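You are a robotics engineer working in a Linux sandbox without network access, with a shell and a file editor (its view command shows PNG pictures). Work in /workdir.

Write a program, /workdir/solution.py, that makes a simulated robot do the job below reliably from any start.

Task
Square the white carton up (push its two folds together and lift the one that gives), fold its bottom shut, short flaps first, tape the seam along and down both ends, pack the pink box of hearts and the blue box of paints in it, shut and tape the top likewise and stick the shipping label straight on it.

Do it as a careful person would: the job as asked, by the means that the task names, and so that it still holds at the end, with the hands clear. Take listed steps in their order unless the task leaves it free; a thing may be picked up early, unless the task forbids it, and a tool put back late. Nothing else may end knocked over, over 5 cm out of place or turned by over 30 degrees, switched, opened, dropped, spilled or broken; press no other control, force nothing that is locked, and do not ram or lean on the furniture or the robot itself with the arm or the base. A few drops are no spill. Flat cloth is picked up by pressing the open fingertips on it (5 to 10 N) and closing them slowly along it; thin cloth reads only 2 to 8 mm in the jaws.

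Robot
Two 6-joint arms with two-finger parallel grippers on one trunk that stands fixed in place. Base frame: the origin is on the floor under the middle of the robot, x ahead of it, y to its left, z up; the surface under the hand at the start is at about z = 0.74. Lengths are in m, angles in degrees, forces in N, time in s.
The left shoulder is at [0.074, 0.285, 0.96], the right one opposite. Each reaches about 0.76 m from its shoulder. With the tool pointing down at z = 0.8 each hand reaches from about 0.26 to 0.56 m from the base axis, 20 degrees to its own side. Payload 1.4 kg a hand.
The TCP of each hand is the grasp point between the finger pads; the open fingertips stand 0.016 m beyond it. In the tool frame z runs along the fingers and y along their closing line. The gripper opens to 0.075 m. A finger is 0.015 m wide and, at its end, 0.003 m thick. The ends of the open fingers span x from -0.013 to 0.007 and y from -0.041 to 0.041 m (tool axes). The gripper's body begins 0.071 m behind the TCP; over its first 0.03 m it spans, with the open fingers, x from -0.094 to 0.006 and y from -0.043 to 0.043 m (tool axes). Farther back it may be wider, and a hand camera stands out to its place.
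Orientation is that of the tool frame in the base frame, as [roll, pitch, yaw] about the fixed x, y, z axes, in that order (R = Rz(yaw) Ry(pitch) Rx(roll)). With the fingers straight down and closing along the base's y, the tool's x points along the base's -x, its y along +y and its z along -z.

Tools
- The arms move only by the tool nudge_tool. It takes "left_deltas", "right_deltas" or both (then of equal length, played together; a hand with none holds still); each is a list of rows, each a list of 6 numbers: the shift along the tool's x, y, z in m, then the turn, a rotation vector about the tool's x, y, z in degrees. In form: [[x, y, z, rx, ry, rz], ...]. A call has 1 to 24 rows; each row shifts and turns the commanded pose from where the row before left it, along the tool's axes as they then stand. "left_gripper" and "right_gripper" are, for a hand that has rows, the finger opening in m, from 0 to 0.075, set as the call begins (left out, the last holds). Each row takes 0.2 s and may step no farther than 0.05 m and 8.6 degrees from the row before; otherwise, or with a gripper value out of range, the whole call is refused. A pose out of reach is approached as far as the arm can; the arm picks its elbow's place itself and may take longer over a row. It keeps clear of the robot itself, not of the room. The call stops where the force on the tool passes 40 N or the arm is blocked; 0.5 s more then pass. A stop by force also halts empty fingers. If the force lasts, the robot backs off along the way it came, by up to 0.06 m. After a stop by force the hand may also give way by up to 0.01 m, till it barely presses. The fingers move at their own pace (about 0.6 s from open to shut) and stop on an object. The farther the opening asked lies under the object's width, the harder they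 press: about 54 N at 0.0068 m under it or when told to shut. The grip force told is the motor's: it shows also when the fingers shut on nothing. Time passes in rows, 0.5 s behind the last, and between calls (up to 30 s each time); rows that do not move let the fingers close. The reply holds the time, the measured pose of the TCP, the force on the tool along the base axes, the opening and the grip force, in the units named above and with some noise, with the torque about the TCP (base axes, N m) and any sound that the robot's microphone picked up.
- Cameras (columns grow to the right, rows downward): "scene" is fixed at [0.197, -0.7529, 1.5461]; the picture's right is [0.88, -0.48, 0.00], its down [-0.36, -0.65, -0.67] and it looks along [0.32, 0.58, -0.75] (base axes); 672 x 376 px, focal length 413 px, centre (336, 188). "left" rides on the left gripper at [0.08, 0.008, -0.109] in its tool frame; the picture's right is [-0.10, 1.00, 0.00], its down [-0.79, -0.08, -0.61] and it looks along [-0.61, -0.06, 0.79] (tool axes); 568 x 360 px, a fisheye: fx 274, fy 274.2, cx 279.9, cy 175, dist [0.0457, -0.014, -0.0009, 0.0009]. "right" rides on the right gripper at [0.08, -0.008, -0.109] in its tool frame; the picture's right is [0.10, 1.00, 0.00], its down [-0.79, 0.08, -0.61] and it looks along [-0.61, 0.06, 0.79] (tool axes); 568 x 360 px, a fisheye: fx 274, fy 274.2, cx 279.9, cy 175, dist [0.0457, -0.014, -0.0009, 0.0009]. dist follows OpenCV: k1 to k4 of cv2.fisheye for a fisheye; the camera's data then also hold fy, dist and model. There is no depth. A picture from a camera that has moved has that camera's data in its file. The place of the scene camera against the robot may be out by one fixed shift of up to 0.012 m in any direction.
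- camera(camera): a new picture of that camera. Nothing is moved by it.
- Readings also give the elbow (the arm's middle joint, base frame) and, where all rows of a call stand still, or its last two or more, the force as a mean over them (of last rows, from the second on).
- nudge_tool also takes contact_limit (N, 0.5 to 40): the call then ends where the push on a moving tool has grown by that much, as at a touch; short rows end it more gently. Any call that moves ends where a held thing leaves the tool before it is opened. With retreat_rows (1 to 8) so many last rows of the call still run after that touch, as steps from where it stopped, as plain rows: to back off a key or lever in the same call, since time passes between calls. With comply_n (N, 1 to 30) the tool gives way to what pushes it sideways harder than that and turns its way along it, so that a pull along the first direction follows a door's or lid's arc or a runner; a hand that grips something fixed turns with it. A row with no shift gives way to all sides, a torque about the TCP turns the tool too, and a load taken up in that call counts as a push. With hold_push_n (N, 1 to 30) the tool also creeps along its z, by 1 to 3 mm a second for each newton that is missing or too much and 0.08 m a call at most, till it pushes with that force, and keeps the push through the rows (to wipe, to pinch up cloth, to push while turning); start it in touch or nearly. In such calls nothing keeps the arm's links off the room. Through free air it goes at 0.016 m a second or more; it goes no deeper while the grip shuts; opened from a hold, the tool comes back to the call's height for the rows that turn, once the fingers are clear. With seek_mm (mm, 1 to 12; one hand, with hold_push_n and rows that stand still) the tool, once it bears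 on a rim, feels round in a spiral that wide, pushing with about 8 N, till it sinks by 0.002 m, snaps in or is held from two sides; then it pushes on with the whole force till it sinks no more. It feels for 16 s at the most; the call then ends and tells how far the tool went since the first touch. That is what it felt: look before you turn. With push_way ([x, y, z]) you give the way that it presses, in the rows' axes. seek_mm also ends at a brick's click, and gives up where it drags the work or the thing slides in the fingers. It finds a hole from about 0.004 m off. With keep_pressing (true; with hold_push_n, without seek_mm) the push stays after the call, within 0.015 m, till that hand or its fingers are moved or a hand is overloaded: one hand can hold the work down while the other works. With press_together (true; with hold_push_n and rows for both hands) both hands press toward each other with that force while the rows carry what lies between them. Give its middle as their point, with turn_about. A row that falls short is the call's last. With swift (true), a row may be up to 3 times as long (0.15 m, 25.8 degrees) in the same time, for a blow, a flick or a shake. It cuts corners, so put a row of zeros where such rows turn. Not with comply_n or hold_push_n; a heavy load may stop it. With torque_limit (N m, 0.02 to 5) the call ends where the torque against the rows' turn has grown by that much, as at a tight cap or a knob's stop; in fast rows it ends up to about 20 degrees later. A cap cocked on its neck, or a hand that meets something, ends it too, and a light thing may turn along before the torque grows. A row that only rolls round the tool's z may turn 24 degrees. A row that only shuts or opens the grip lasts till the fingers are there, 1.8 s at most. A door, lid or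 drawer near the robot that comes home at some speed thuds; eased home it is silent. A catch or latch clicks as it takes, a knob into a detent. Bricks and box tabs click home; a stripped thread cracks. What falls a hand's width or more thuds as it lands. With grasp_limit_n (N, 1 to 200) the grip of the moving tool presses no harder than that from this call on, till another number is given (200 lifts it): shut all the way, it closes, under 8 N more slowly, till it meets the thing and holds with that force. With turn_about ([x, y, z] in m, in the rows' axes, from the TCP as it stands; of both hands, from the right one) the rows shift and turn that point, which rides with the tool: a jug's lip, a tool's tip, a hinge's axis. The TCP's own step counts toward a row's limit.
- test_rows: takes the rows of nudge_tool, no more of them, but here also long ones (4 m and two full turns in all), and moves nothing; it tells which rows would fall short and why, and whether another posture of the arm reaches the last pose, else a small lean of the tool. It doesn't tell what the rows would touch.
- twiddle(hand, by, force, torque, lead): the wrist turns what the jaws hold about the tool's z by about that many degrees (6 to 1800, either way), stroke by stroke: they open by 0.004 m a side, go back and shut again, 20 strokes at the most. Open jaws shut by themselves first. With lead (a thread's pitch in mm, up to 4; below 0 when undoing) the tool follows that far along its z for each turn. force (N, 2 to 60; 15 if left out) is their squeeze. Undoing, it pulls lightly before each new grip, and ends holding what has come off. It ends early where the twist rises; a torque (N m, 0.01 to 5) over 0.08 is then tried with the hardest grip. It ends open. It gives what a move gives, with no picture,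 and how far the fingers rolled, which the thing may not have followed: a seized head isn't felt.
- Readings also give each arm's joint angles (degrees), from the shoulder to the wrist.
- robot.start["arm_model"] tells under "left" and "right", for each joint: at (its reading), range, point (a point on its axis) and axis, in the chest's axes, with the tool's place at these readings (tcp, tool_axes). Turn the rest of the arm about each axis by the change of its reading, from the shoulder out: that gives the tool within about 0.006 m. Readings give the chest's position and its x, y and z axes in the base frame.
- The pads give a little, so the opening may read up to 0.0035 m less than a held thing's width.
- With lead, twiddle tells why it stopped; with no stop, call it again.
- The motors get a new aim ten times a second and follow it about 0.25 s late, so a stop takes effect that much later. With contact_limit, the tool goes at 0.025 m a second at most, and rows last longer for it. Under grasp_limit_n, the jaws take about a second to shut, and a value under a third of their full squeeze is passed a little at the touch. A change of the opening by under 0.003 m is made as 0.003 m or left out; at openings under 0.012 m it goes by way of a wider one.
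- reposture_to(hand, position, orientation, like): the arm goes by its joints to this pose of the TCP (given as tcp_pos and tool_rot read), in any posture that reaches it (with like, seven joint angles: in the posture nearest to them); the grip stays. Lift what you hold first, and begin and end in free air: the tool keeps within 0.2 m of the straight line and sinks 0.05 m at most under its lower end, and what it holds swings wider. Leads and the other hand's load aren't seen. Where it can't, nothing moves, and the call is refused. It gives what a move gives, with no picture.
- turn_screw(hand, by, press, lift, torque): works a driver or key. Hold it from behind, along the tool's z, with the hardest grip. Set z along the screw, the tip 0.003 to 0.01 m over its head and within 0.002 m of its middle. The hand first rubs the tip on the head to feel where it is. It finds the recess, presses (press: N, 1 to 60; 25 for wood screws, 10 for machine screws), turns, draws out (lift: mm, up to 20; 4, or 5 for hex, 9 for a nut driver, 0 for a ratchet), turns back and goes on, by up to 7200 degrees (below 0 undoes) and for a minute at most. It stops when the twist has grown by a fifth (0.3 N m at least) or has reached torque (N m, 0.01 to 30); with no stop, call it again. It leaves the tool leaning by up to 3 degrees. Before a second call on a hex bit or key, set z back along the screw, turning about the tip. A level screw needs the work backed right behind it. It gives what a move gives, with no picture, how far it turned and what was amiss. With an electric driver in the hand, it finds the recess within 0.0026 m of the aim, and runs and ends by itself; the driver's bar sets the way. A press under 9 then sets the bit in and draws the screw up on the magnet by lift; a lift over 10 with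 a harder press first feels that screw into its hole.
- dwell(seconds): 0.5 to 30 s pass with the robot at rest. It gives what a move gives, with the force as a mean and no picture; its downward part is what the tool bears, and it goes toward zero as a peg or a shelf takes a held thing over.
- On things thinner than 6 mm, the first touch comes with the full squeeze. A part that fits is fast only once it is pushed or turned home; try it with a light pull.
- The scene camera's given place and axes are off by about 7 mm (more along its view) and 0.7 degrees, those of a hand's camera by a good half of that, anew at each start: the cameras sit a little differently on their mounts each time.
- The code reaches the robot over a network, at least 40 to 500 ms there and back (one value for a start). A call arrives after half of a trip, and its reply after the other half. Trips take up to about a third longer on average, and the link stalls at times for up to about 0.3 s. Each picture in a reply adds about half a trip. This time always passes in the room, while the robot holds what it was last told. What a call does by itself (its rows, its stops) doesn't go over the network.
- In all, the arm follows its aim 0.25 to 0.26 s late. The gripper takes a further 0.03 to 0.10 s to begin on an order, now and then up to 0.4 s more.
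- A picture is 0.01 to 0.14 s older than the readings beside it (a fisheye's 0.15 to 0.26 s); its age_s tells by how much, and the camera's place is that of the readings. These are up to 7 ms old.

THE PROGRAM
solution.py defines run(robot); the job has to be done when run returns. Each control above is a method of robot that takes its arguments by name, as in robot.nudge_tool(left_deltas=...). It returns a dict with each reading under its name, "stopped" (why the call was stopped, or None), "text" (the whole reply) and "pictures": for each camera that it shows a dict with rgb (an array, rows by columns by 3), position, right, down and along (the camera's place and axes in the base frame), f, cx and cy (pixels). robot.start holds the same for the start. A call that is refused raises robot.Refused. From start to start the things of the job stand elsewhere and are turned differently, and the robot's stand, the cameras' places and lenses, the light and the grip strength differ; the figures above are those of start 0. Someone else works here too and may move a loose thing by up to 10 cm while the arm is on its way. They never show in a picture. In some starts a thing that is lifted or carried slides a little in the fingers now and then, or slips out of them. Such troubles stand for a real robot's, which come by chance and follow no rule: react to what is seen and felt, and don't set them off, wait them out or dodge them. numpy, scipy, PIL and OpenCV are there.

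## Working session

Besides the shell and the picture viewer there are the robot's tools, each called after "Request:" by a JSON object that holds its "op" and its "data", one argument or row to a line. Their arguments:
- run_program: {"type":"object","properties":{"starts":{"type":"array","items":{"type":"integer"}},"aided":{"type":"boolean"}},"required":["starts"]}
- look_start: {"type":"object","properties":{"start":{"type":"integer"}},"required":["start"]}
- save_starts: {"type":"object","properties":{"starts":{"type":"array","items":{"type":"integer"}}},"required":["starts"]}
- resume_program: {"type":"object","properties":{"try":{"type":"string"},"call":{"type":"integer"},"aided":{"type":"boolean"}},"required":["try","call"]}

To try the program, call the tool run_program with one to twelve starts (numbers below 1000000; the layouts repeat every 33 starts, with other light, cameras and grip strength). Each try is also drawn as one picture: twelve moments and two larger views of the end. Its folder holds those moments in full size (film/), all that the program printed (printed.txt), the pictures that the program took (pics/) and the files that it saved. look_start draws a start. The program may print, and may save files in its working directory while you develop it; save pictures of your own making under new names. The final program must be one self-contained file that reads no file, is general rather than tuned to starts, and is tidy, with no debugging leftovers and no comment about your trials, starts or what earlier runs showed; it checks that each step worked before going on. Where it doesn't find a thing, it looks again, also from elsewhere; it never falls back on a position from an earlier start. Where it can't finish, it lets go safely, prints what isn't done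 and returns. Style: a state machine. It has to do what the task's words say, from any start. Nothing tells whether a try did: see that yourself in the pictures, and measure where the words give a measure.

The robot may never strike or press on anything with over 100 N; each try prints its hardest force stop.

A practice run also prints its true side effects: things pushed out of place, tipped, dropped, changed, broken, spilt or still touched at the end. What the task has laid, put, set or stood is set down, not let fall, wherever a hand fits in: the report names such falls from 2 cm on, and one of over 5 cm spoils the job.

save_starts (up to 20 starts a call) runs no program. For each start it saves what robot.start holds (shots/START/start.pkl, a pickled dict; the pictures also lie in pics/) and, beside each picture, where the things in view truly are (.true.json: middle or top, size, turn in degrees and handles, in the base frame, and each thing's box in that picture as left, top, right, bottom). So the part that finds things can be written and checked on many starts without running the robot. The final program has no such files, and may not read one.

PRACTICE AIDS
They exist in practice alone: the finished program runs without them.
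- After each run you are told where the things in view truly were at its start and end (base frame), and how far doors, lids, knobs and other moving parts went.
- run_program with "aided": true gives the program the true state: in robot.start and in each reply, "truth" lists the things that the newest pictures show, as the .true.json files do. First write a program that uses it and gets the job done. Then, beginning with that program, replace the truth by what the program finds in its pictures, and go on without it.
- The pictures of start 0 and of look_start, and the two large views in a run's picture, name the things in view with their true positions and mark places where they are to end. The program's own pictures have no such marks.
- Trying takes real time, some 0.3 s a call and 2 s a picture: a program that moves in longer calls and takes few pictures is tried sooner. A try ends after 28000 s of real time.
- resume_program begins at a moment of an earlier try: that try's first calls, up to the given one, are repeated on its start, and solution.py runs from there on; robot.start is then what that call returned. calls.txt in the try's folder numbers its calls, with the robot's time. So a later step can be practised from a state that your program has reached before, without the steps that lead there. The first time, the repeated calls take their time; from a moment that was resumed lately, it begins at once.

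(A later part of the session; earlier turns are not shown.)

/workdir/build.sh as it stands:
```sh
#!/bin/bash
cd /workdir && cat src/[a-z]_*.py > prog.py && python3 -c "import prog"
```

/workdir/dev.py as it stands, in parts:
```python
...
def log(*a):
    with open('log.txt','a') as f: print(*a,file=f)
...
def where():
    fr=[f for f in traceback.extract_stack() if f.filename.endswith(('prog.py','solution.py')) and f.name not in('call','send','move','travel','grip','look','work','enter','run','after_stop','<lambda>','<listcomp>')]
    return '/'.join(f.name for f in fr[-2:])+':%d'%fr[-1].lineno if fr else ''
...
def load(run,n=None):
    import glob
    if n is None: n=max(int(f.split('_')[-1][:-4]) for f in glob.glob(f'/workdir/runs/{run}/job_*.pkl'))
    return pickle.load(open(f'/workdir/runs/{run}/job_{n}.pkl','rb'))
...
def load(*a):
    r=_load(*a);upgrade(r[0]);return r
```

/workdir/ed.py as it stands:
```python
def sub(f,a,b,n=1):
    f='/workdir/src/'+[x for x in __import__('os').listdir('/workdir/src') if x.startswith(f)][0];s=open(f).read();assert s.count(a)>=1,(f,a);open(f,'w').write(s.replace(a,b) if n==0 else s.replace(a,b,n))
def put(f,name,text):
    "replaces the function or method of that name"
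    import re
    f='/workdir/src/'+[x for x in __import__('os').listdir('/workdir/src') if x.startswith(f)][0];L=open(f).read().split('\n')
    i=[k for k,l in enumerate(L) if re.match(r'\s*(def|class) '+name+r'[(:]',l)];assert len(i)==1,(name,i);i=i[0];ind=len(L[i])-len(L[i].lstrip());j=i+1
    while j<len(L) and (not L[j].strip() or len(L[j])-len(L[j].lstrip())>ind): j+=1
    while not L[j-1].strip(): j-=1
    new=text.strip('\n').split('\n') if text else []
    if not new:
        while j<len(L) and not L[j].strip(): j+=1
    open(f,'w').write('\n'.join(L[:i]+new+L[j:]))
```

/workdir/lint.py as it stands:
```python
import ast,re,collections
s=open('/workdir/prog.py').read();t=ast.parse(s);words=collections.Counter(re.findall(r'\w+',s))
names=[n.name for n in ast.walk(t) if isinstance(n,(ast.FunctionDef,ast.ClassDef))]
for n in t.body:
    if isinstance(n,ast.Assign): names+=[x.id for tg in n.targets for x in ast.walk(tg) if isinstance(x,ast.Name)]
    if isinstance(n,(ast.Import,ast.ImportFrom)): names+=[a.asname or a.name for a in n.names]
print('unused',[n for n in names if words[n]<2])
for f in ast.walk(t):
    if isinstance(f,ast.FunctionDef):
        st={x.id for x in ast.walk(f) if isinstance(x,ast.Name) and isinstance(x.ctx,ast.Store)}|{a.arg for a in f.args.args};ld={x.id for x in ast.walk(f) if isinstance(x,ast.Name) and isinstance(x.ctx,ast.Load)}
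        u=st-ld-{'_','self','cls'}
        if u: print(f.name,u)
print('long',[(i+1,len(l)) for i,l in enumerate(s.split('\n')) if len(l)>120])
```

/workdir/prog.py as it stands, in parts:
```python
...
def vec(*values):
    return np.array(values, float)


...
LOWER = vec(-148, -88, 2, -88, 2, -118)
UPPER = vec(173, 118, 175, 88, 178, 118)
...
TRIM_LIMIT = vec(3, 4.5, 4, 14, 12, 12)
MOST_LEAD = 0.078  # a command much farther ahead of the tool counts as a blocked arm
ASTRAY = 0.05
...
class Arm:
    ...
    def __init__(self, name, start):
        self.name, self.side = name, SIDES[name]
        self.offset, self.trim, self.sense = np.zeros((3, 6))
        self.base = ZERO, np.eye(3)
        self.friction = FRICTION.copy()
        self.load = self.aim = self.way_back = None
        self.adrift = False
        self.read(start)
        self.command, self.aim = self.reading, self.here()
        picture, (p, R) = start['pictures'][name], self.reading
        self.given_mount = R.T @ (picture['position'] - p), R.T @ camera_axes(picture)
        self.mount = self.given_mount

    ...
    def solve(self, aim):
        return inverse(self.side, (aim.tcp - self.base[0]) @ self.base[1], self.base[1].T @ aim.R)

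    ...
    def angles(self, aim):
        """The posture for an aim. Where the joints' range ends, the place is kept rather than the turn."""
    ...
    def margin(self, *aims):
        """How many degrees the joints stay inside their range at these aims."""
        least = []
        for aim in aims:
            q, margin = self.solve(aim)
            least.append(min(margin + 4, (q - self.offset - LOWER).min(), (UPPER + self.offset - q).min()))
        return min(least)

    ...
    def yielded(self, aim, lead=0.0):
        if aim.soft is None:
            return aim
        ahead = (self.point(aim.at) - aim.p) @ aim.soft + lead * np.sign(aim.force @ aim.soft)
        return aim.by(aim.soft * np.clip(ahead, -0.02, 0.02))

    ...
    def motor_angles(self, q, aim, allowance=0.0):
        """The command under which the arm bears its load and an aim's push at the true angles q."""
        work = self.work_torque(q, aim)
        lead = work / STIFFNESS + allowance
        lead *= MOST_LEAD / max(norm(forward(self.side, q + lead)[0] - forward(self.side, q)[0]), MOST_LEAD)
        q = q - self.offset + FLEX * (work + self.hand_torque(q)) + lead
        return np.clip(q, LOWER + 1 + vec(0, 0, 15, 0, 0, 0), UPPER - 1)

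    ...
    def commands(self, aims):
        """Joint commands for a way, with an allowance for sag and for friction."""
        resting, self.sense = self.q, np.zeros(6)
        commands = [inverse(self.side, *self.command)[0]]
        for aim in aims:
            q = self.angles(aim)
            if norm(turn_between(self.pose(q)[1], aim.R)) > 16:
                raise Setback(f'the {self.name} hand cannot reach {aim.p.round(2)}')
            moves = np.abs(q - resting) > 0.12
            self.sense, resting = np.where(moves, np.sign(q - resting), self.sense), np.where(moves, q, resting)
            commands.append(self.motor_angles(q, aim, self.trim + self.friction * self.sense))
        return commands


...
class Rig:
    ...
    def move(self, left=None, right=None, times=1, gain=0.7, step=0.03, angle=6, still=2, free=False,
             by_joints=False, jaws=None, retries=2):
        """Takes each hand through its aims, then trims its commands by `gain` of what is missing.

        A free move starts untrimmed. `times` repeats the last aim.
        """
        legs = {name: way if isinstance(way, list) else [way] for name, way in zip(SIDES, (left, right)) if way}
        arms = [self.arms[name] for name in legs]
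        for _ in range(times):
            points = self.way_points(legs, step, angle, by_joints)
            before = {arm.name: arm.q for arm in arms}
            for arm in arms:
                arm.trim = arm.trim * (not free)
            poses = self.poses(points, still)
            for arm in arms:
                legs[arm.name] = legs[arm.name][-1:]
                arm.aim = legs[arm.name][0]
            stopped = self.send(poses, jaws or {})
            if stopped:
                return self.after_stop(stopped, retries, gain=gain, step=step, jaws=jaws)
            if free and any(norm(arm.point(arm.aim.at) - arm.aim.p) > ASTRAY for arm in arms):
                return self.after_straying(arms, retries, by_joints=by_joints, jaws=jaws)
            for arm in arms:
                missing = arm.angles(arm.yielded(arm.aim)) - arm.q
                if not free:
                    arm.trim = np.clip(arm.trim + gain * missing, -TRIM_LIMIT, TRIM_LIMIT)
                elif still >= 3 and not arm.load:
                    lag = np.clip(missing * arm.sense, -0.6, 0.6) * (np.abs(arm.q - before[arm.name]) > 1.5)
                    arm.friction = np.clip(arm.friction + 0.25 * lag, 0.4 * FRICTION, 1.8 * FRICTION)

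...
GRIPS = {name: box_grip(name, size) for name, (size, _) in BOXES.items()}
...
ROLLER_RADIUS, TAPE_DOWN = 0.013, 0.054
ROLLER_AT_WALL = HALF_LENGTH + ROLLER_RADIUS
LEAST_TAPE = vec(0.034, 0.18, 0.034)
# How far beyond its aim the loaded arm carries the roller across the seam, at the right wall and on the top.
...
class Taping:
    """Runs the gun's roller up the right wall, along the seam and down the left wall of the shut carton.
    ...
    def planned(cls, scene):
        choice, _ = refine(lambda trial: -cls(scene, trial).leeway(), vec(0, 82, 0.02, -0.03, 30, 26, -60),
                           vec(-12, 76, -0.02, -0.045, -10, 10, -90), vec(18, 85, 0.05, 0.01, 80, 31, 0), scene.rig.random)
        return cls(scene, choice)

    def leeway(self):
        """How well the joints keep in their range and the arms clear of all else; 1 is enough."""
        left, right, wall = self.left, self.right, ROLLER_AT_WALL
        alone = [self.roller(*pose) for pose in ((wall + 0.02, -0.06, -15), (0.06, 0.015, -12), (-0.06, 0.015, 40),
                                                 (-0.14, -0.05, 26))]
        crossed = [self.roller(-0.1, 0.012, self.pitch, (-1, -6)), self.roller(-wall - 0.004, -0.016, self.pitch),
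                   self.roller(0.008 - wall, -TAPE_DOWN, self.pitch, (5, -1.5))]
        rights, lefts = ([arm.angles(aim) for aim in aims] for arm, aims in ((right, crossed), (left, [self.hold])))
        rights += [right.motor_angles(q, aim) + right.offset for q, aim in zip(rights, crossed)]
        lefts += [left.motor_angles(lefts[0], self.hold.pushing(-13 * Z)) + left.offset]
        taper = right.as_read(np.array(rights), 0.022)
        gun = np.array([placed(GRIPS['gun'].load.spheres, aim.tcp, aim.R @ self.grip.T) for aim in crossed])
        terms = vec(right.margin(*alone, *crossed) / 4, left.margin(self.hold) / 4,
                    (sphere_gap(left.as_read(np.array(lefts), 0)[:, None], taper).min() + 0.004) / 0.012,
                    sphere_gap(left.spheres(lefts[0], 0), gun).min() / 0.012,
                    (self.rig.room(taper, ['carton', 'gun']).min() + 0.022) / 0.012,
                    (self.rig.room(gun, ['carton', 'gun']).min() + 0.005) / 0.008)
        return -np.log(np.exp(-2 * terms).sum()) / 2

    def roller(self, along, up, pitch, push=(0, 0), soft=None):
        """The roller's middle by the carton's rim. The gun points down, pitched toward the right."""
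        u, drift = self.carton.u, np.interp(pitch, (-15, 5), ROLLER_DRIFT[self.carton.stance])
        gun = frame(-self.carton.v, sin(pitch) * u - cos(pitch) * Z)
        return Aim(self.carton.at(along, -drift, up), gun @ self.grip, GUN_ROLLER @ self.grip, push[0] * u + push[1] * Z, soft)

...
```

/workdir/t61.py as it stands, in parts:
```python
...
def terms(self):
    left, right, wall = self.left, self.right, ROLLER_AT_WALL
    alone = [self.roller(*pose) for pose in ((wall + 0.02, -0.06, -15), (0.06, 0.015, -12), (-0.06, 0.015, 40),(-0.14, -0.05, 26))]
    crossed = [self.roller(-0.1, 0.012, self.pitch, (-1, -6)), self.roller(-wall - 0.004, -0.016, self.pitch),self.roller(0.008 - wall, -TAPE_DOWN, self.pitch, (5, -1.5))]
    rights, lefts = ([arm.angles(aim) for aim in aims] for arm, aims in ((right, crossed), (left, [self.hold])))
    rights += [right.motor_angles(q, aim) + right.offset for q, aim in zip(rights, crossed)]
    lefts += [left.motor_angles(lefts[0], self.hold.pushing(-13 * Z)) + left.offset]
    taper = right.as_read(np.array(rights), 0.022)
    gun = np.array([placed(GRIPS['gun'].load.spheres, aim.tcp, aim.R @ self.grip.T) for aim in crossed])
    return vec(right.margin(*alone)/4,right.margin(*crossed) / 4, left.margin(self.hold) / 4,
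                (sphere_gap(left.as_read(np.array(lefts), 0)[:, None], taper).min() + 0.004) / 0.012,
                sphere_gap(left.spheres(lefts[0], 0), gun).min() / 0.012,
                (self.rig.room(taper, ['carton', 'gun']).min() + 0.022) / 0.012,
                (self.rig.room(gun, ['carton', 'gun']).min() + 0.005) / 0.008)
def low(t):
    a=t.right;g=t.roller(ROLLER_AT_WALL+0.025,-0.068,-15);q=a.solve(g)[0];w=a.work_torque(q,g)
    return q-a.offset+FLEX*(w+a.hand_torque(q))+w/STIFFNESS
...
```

```bash
cd /workdir && cat > e4.py <<'E'
from ed import *
sub('b',"MOST_LEAD = 0.078","LEAST_COMMAND, MOST_COMMAND = LOWER + vec(1, 1, 16, 1, 1, 1), UPPER - 1\nMOST_LEAD = 0.078")
sub('b',"np.clip(q, LOWER + 1 + vec(0, 0, 15, 0, 0, 0), UPPER - 1)","np.clip(q, LEAST_COMMAND, MOST_COMMAND)")
sub('b',"        return commands\n","        self.at_limit = (commands[-1] == LEAST_COMMAND) | (commands[-1] == MOST_COMMAND)\n        return commands\n")
sub('b',"self.offset, self.trim, self.sense = np.zeros((3, 6))","self.offset, self.trim, self.sense, self.at_limit = np.zeros((4, 6))")
sub('b',"missing = arm.angles(arm.yielded(arm.aim)) - arm.q\n","missing = np.where(arm.at_limit, 0, arm.angles(arm.yielded(arm.aim)) - arm.q)\n")
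sub('j',"""        alone = [self.roller(*pose) for pose in ((wall + 0.02, -0.06, -15), (0.06, 0.015, -12), (-0.06, 0.015, 40),
                                                 (-0.14, -0.05, 26))]
""","""        alone = [self.roller(*pose) for pose in ((wall + 0.02, -0.06, -15), (0.06, 0.015, -12), (-0.06, 0.015, 40),
                                                 (-0.14, -0.05, 26))]
        wrist_room = (right.solve(alone[0])[0] - right.offset - LOWER)[3] - WRIST_SAG
""")
sub('j',"terms = vec(right.margin(*alone, *crossed) / 4, left.margin(self.hold) / 4,","terms = vec(right.margin(*alone, *crossed) / 4, wrist_room / 4, left.margin(self.hold) / 4,")
sub('j',"LEAST_TAPE = ","WRIST_SAG = 8  # degrees by which the wrist's command has to lead, under the gun's weight\nLEAST_TAPE = ")
E
python3 e4.py && ./build.sh && cat > t64.py <<'E'
from t61 import *
for d in sorted(glob.glob('runs/111_*')):
    L=[l.split() for l in open(d+'/log.txt') if l.startswith('==')]
    for a,b in zip(L,L[1:]):
        if a[-1]!='close_carton' or b[-1]!='take_gun': continue
        job,st,T=load(d[5:],int(b[1][1:]))
        job.right.load=None
        old=job.taping;t=Taping.planned(job.scene);x=terms(t);lw=t.leeway()
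        job.right.load=GRIPS['gun'].load
        a=job.right;g=t.roller(0.008-ROLLER_AT_WALL,-TAPE_DOWN,t.pitch,(5,-1.5));g2=t.roller(-0.1,0.012,t.pitch,(-1,-6))
        print(d[9:],job.scene.carton.stance[:2],job.scene.carton.state[:3],'slant %.1f -> %.1f'%(old.slant,t.slant),low(old)[3].round(),low(t)[3].round(),x.round(1),'%.2f'%lw,a.solve(g)[0].round(),a.solve(g2)[0].round())
E
python3 t64.py; rm -f log.txt
```

```text
start84 bo [  0.442  -0.064 -87.862] slant 9.4 -> 8.0 -81.0 -77.0 [ 3.7  3.4 11.9  3.4  3.8  3.5 11.9] 2.72 [ 70.  76.  52. -40. 150. -83.] [ 70.  66.  58. -35. 150. -83.]
start84 up [  0.441  -0.073 -84.456] slant -4.5 -> -4.5 -72.0 -72.0 [ 3.8  3.  14.8  3.1  3.7  2.   3.2] 1.84 [ 72.  82.  48. -35. 161. -72.] [ 72.  70.  57. -33. 160. -72.]
start86 bo [  0.431  -0.06  -84.718] slant 10.7 -> 7.6 -87.0 -79.0 [ 3.6  5.7  4.5  2.5  3.   2.1 11.9] 1.82 [ 73.  70.  63. -44. 150. -80.] [ 73.  60.  68. -38. 150. -80.]
start86 bo [  0.432  -0.058 -84.074] slant 10.4 -> 8.1 -87.0 -80.0 [ 3.6  6.2  4.3  2.4  3.1  2.  11.9] 1.70 [ 73.  69.  65. -46. 149. -80.] [ 73.  59.  69. -39. 149. -80.]
start86 up [  0.452  -0.073 -88.771] slant 0.9 -> -1.4 -91.0 -84.0 [ 2.7  1.4 13.2  3.2  3.7  4.2  3.2] 1.14 [ 70.  88.  36. -30. 160. -72.] [ 69.  75.  48. -29. 159. -72.]
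start86 up [  0.451  -0.069 -88.118] slant 0.9 -> -1.4 -91.0 -84.0 [ 2.7  1.4 13.8  3.4  3.7  3.8  3.2] 1.16 [ 70.  88.  36. -30. 160. -72.] [ 70.  75.  48. -29. 159. -72.]
start87 bo [  0.448  -0.058 -83.265] slant 10.0 -> 7.6 -80.0 -74.0 [ 5.7  5.2 11.   3.5  3.8  3.8 11.9] 3.07 [ 70.  72.  61. -44. 146. -81.] [ 69.  62.  65. -38. 145. -81.]
start87 up [  0.45   -0.07  -89.881] slant 4.2 -> 1.8 -93.0 -87.0 [ 3.1  0.7 11.2  2.8  4.1  5.5  3.2] 0.51 [ 67.  93.  27. -31. 155. -76.] [ 67.  78.  44. -32. 155. -76.]
start88 bo [  0.442  -0.065 -90.333] slant 8.4 -> 7.4 -80.0 -77.0 [ 3.   2.9 12.7  3.   4.1  3.4 11.8] 2.45 [ 70.  76.  50. -37. 153. -80.] [ 70.  66.  55. -32. 153. -80.]
start91 bo [  0.447  -0.063 -88.815] slant 12.0 -> 9.2 -85.0 -78.0 [ 3.9  3.2 10.8  3.3  3.3  5.4  8.3] 2.61 [ 68.  76.  51. -40. 148. -82.] [ 68.  65.  57. -35. 148. -82.]
start91 up [  0.448  -0.078 -87.47 ] slant 1.8 -> -0.6 -86.0 -79.0 [ 3.4  2.6 12.3  3.   3.1  4.6  3.2] 2.10 [ 69.  84.  45. -39. 157. -75.] [ 68.  72.  55. -36. 157. -75.]
start92 bo [  0.441  -0.062 -82.755] slant 9.4 -> 6.8 -81.0 -74.0 [ 5.3  6.1 12.9  3.   3.7  3.  11.9] 2.59 [ 71.  70.  65. -45. 147. -80.] [ 71.  60.  69. -39. 147. -80.]
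start92 up [  0.449  -0.068 -87.163] slant 2.0 -> -0.3 -89.0 -83.0 [ 3.6  1.7 13.2  3.3  3.6  4.1  3.2] 1.44 [ 69.  88.  38. -33. 157. -74.] [ 69.  75.  50. -32. 157. -74.]
start93 bo [  0.437  -0.074 -83.292] slant 10.1 -> 7.7 -84.0 -78.0 [ 4.5  7.7 13.2  2.8  3.3  2.6 10.5] 2.19 [ 72.  67.  71. -49. 147. -82.] [ 71.  57.  75. -43. 147. -82.]
start93 up [  0.438  -0.077 -88.818] slant -0.9 -> -1.6 -84.0 -81.0 [ 2.4  2.1 13.7  3.1  3.3  3.5  3.2] 1.76 [ 70.  86.  42. -34. 160. -73.] [ 70.  73.  52. -32. 160. -73.]
start94 bo [  0.437  -0.059 -84.233] slant 10.1 -> 6.6 -82.0 -73.0 [ 4.8  4.7 12.2  3.3  3.5  3.4 11.9] 2.82 [ 71.  73.  58. -42. 149. -81.] [ 71.  63.  63. -37. 149. -81.]
start94 bo [  0.438  -0.059 -84.418] slant 10.0 -> 6.9 -81.0 -73.0 [ 4.8  4.4 11.5  3.3  3.8  3.4 11.9] 2.86 [ 71.  74.  57. -42. 149. -82.] [ 71.  64.  62. -37. 148. -82.]
start94 up [  0.448  -0.073 -89.359] slant 3.0 -> 0.8 -92.0 -86.0 [ 2.9  1.1 11.8  3.1  3.2  5.3  3.2] 0.86 [ 68.  91.  32. -32. 157. -75.] [ 68.  76.  47. -32. 157. -75.]
start94 up [  0.449  -0.079 -87.616] slant 1.9 -> -0.8 -88.0 -80.0 [ 3.5  2.2 12.   2.8  3.3  4.9  3.2] 1.85 [ 69.  86.  42. -36. 157. -74.] [ 68.  73.  53. -34. 157. -74.]
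start95 bo [  0.447  -0.058 -83.715] slant 9.5 -> 5.4 -83.0 -72.0 [ 5.3  4.1 11.4  3.2  3.6  2.9 11.9] 2.55 [ 71.  75.  56. -40. 150. -82.] [ 71.  64.  61. -35. 149. -82.]
start95 up [  0.445  -0.074 -85.79 ] slant 0.0 -> -2.7 -85.0 -78.0 [ 3.7  2.8 14.   3.1  3.1  3.2  3.3] 2.18 [ 71.  83.  46. -35. 159. -72.] [ 70.  71.  56. -33. 159. -72.]
start96 bo [  0.438  -0.066 -89.349] slant 11.2 -> 8.3 -85.0 -77.0 [ 3.6  3.1 10.6  3.   3.3  4.9 11.9] 2.51 [ 69.  76.  51. -39. 150. -80.] [ 68.  66.  56. -34. 150. -80.]
start96 up [  0.45   -0.077 -87.248] slant 1.2 -> -1.0 -87.0 -81.0 [ 3.7  2.2 12.4  2.9  3.1  4.5  3.2] 1.81 [ 69.  86.  42. -36. 157. -74.] [ 69.  73.  53. -34. 157. -74.]
start97 bo [  0.461  -0.046 -82.281] slant 9.2 -> 7.1 -80.0 -75.0 [ 5.9  3.7 12.4  3.4  4.1  3.2  5.5] 2.77 [ 70.  75.  54. -40. 146. -81.] [ 70.  64.  59. -35. 145. -81.]
start97 up [  0.449  -0.074 -88.217] slant 2.2 -> -0.1 -90.0 -83.0 [ 3.   1.6 13.   3.3  3.5  3.9  3.2] 1.42 [ 69.  88.  38. -35. 157. -75.] [ 69.  74.  50. -34. 157. -75.]
start98 bo [  0.45   -0.054 -82.939] slant 8.8 -> 6.4 -81.0 -75.0 [ 5.6  4.5 12.1  3.1  3.9  2.6 11.9] 2.40 [ 71.  74.  57. -41. 148. -81.] [ 71.  63.  62. -36. 148. -81.]
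start98 up [  0.451  -0.075 -87.221] slant 0.8 -> -1.5 -88.0 -81.0 [ 3.5  2.  13.   3.2  3.5  3.7  3.2] 1.75 [ 70.  86.  41. -34. 158. -73.] [ 69.  73.  52. -32. 158. -73.]
```

```bash
cd /workdir && sed -i 's/^WRIST_SAG = 8 /WRIST_SAG = 6 /' src/j_closing.py && ./build.sh && cat runs/110_start87/printed.txt; cat runs/110_start84/printed.txt; grep -n camera runs/110_start87/calls.txt | awk '{printf "%s(%s) ", $1, $2}' | sed 's/[0-9]*://g' | cut -c1-3000; ls runs/110_start87/pics | grep png | wc -l
```

```text
tape: the tape is not cut
Tape at the bottom, on the right wall, the seam and the left wall: [0.006 0.072 0.   ] m
take_gun: the gun slipped out of the hand
Tape at the bottom, on the right wall, the seam and the left wall: [0.002 0.068 0.   ] m
Tape at the bottom, on the right wall, the seam and the left wall: [0.061 0.199 0.058] m
Tape at the top, on the right wall, the seam and the left wall: [0.08  0.199 0.08 ] m
The label is turned by -1 degrees and lies 0.003 m from its goal.
The job is done.
Tape at the bottom, on the right wall, the seam and the left wall: [0.061 0.155 0.058] m
Tape at the bottom, on the right wall, the seam and the left wall: [0.069 0.199 0.056] m
Tape at the top, on the right wall, the seam and the left wall: [0.08  0.199 0.08 ] m
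The label is turned by 0 degrees and lies 0.003 m from its goal.
The job is done.
2(2.5) 3(2.6) 4(2.8) 6(6.7) 7(6.8) 9(11.0) 10(11.2) 12(15.4) 13(15.6) 15(19.1) 16(19.2) 17(19.4) 19(22.1) 20(22.3) 22(25.2) 23(25.4) 25(29.9) 26(30.0) 28(32.2) 29(32.4) 30(32.5) 34(61.6) 35(61.8) 48(86.0) 49(86.1) 52(93.0) 53(93.2) 54(93.3) 61(104.8) 62(104.9) 63(105.0) 65(108.2) 66(108.4) 67(108.5) 74(118.6) 75(118.7) 76(118.8) 78(121.4) 79(121.6) 80(121.7) 87(131.1) 88(131.2) 89(131.4) 92(140.6) 93(140.7) 94(140.8) 96(142.9) 97(143.1) 98(143.2) 118(171.6) 119(171.8) 120(171.9) 136(200.5) 137(200.6) 138(200.7) 156(254.5) 157(254.7) 158(254.8) 178(286.8) 179(287.0) 180(287.1) 197(324.0) 198(324.2) 199(324.3) 208(345.0) 209(345.2) 210(345.3) 213(364.4) 214(364.6) 227(382.0) 228(382.2) 240(407.1) 241(407.3) 242(407.4) 302(539.0) 303(539.1) 306(546.9) 308(551.1) 310(558.0) 311(559.5) 312(559.6) 313(559.8) 314(561.4) 316(564.8) 318(569.5) 319(569.8) 321(572.5) 323(575.5) 335(604.9) 336(605.0) 337(605.1) 346(621.0) 348(625.0) 350(629.2) 351(630.8) 352(630.9) 353(631.1) 354(632.6) 356(636.2) 358(642.4) 359(646.7) 361(650.1) 363(654.9) 364(655.3) 366(658.0) 368(660.2) 370(663.2) 372(665.6) 383(692.4) 384(692.5) 385(692.7) 441(818.7) 442(818.8) 443(819.6) 446(827.6) 448(834.7) 449(835.0) 451(837.0) 453(839.0) 465(862.4) 466(862.6) 467(862.7) 469(868.6) 489(930.0) 490(930.1) 491(930.2) 494(941.1) 495(941.2) 511(976.5) 514(983.6) 515(983.7) 530(1012.8) 532(1017.0) 533(1017.1) 534(1017.2) 550(1063.3) 551(1063.4) 552(1063.5) 572(1095.9) 573(1096.1) 574(1096.2) 589(1128.8) 590(1128.9) 591(1129.0) 600(1149.9) 601(1150.1) 602(1150.2) 613(1177.4) 614(1177.5) 615(1177.7) 672(1301.5) 673(1301.7) 674(1302.3) 676(1307.8) 678(1311.2) 681(1322.7) 683(1326.0) 686(1337.7) 687(1337.8) 688(1338.0) 698(1351.5) 733(1420.0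) 736(1427.3) 737(1427.5) 750(1444.6) 751(1444.8) 
169
```

View /workdir/runs/110_start87/film.png

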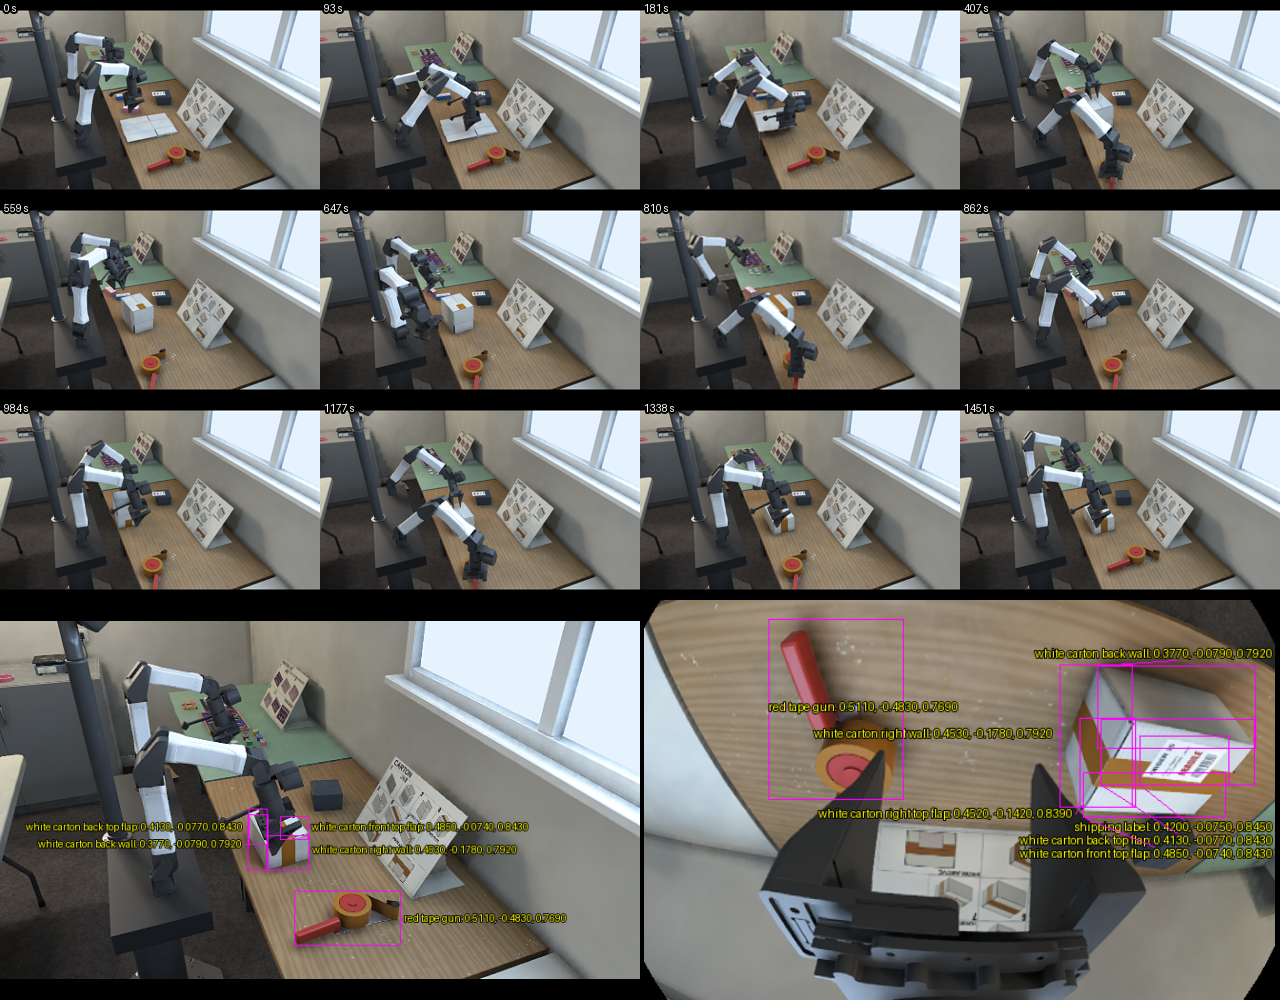

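```bash
cd /workdir && ls && ls keep && ./build.sh; wc -l prog.py src/*; python3 lint.py
```

```text
__pycache__
a1.txt
a2.txt
body.py
build.sh
cam.py
ctl.py
dev.py
dry.py
dryrun.py
e1.py
e2.py
e3.py
e4.py
ed.py
exp.py
fitbox.py
found.pkl
fr.pkl
freeba.py
gc
geo.py
keep
kin.py
lay.py
lg
lib.py
lint.py
lp
lt
mem.txt
mkposes.py
mkposes2.py
mont.py
offl.py
ov.py
pics
plan.py
poses.pkl
pr
prog.py
pv.py
reach.py
rs
runs
shots
show.py
sm
solution.py
src
start0
steps.py
t1.py
t10.py
t11.py
t12.py
t13.py
t14.py
t15.py
t16.py
t17.py
t18.py
t19.py
t2.py
t20.py
t21.py
t22.py
t23.py
t24.py
t25.py
t26.py
t27.py
t28.py
t29.py
t3.py
t30.py
t31.py
t32.py
t33.py
t34.py
t35.py
t36.py
t37.py
t38.py
t39.py
t4.py
t40.py
t41.py
t42.py
t43.py
t44.py
t45.py
t46.py
t47.py
t48.py
t49.py
t5.py
t50.py
t51.py
t52.py
t53.py
t54.py
t55.py
t56.py
t57.py
t58.py
t59.py
t6.py
t60.py
t61.py
t62.py
t63.py
t64.py
t7.py
t8.py
t9.py
v
x1.py
x2.py
x3.py
x60.py
x61.py
v110.py
  3076 prog.py
   245 src/a_geometry.py
   499 src/b_arms.py
   212 src/c_vision.py
   180 src/d_fitting.py
   213 src/e_things.py
   113 src/f_carton.py
   261 src/g_scene.py
   374 src/h_carrying.py
   284 src/i_opening.py
   263 src/j_closing.py
   140 src/k_label.py
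   292 src/z_job.py
  6152 total
unused []
long [(709, 122), (781, 122), (963, 122), (1171, 136), (1207, 124), (1228, 122), (1258, 130), (1263, 125), (1298, 125), (1345, 122), (1349, 123), (1359, 122), (1549, 126), (1564, 125), (1748, 124), (1803, 127), (1832, 129), (1902, 126), (1910, 131), (2028, 123), (2040, 127), (2047, 132), (2146, 121), (2268, 122), (2330, 121), (2552, 123), (2579, 127), (2766, 123)]
```

```bash
cd /workdir && cat rs && cat sm
```

```text
#!/bin/bash
# ./rs run call [extra go() arguments]
cat > solution.py <<F
import sys; sys.path.insert(0,'/workdir')
from ${M:-dev} import *
def run(robot): go(robot,${1:+resume=('$1',$2),}$3)
F
#!/bin/bash
# summary of runs with this number
for d in runs/$1_*; do echo "## $d"; grep -E "^==|SETBACK|Traceback|Error" $d/log.txt | sed 's/^== #\([0-9]*\) [0-9]*s /\1:/' | awk '/SETBACK|Error/{printf "\n%s\n", substr($0,1,260); next} !/close_carton|clear_work/{printf "%s ", $0} END{print ""}'; done
```

```bash
cd /workdir && for f in src/*; do awk -v f=$f 'length($0)>120{printf "%s:%d:%s\n", f, NR, $0}' $f; done; cp prog.py /tmp/prog_before.py
```

```text
src/b_arms.py:464:                + 2 * (np.abs(ray[:, 2] + 0.72) if way is None else 2 * norm(ray - way)) + np.abs(q - arm.q).max(1) / 200)
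src/c_vision.py:37:        return self.centre + self.focal * local[..., :2] * (angle * np.polyval(self.lens, angle ** 2) / radius)[..., None]
src/d_fitting.py:7:            'red and grey': [(0.6, -1.2, 0.6), (-0.6, 0, 1.2)], 'card': [(-0.6, 0, 1.2), (0.2, 0.3, 0), (-0.15, -0.2, 0)]}
src/e_things.py:35:    return posed(box_faces(at_height(-half, TABLE), at_height(half, block.middle[2] + half[2])), at_height(block.middle, block.bearing))
src/e_things.py:71:    fits.append(fit(sheet_shape, fits[0].state - np.sign(fits[0].state[2] + 90) * 180 * Z, (0.01, 0.01, 4), views, 'white'))
src/e_things.py:92:        fits += [found(each, [(colour, TABLE + each[2], rectangle(*each[:2], 0.03))]) for each in (size, size[[0, 2, 1]])]
src/e_things.py:122:                        np.linspace(vec(0.025, 0.02, -0.029), vec(0.16, -0.016, -0.029), 6), GUN_ROLL + 0.046 * ring, GUN_ROLLER])
src/e_things.py:127:        above, below = (np.clip(3 * side * (unit(view.position - p) * R[:, :, 2]).sum(1), 0, 1)[:, None] for side in (1, -1))
src/e_things.py:162:    resting = np.r_[state[:2], state[2] * (state[2] > 0.06), state[3], GUN_RESTS[norm(wrap(GUN_RESTS - state[4:])).argmin()]]
src/e_things.py:209:FINDERS = {'sheet': find_sheet, 'gun': find_gun, 'label': find_label, **{name: partial(find_box, name) for name in BOXES}}
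src/e_things.py:213:        'label': (FEEDER + 0.02 * X, (FEEDER_BEHIND_LABEL - 0.01) * X), **{name: (BOXES[name][0], ZERO) for name in BOXES}}
src/f_carton.py:10:ALL_UP, SHORT_IN, HALF_IN, ALL_IN, SHUT = vec((0, 0, 0, 0), (60, 60, 0, 0), (85, 85, 28, 28), (88, 88, 46, 46), (90,) * 4)
src/g_scene.py:87:        places = sorted(vec(*product((0.32, 0.54), (-0.54, -0.28, 0.12, 0.3), [TABLE])), key=lambda place: norm(place - last))
src/g_scene.py:102:                   search_fallen_gun(views, [self.carton.rim - TABLE * Z], 0.14, GUN_RESTS[:2]), key=lambda each: each[0])[1]
src/h_carrying.py:25:    return Grip(OPEN, size[1:], 15, TABLE, Load(name, 0.7, middle, beads(middle - 0.042 * X, middle + 0.042 * X, 0.024, 5)))
src/h_carrying.py:80:        arm.load = replace(grip.load, centre=origin + axes @ grip.load.centre, spheres=placed(grip.load.spheres, origin, axes))
src/h_carrying.py:109:            aim = Aim(crossed[np.argmax(crossed @ (cos(tilt) * way + sin(tilt) * Z))], tool(bearing, tilt, roll), TIP - 0.02 * Z)
src/h_carrying.py:179:                plans.append((cost + release_cost + abs(tilt) / 40 + 30 * offset + 2 * spot_cost(spot), grasp, release, spot))
src/h_carrying.py:187:        self.rake(name, posed(outline(size), place) * LEVEL + (TABLE + size[2]) * Z, posed(np.outer((-0.035, 0, 0.035), X), place))
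src/h_carrying.py:305:        """Grasps on the handle from one of its sides, each with how it lies in the gun's frame once the jaws have shut."""
src/h_carrying.py:317:        states = vec(*product(np.arange(0.24, 0.6, 0.04), np.arange(-0.6, 0.3, 0.04), [0], range(5, 360, 20), [pitch], [roll]))
src/h_carrying.py:324:                 + np.abs(wrap(states[:, 3] - PARKING[2])) / 120 + 8 * np.maximum(self.scene.front + 0.02 - hull[..., 0].min(1), 0))
src/i_opening.py:49:            room = self.rig.room(arm.spheres(np.array([arm.solve(aim)[0] for aim in aims]), 0), self.rig.obstacles).min()
src/i_opening.py:171:        rig.move(left=[stop.pushing(ZERO).by(up * Z - out * u) for up, out in ((0.006, 0.012), (0.09, 0.125))], free=True)
src/i_opening.py:233:                           np.linspace(LYING_CLAMP, (65, 15, 61), 11), Carton('bottom up', np.r_[place, tube.state[3:]]),
src/j_closing.py:171:                           vec(-12, 76, -0.02, -0.045, -10, 10, -90), vec(18, 85, 0.05, 0.01, 80, 31, 0), scene.rig.random)
src/j_closing.py:198:        return Aim(self.carton.at(along, -drift, up), gun @ self.grip, GUN_ROLLER @ self.grip, push[0] * u + push[1] * Z, soft)
src/k_label.py:122:        rig.travel(aim.by(0.09 * Z + 0.012 * u), Aim(carton.at(0.09, LABEL_ACROSS, 0.05), tool(carton.state[2] + 180, 15)))
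```

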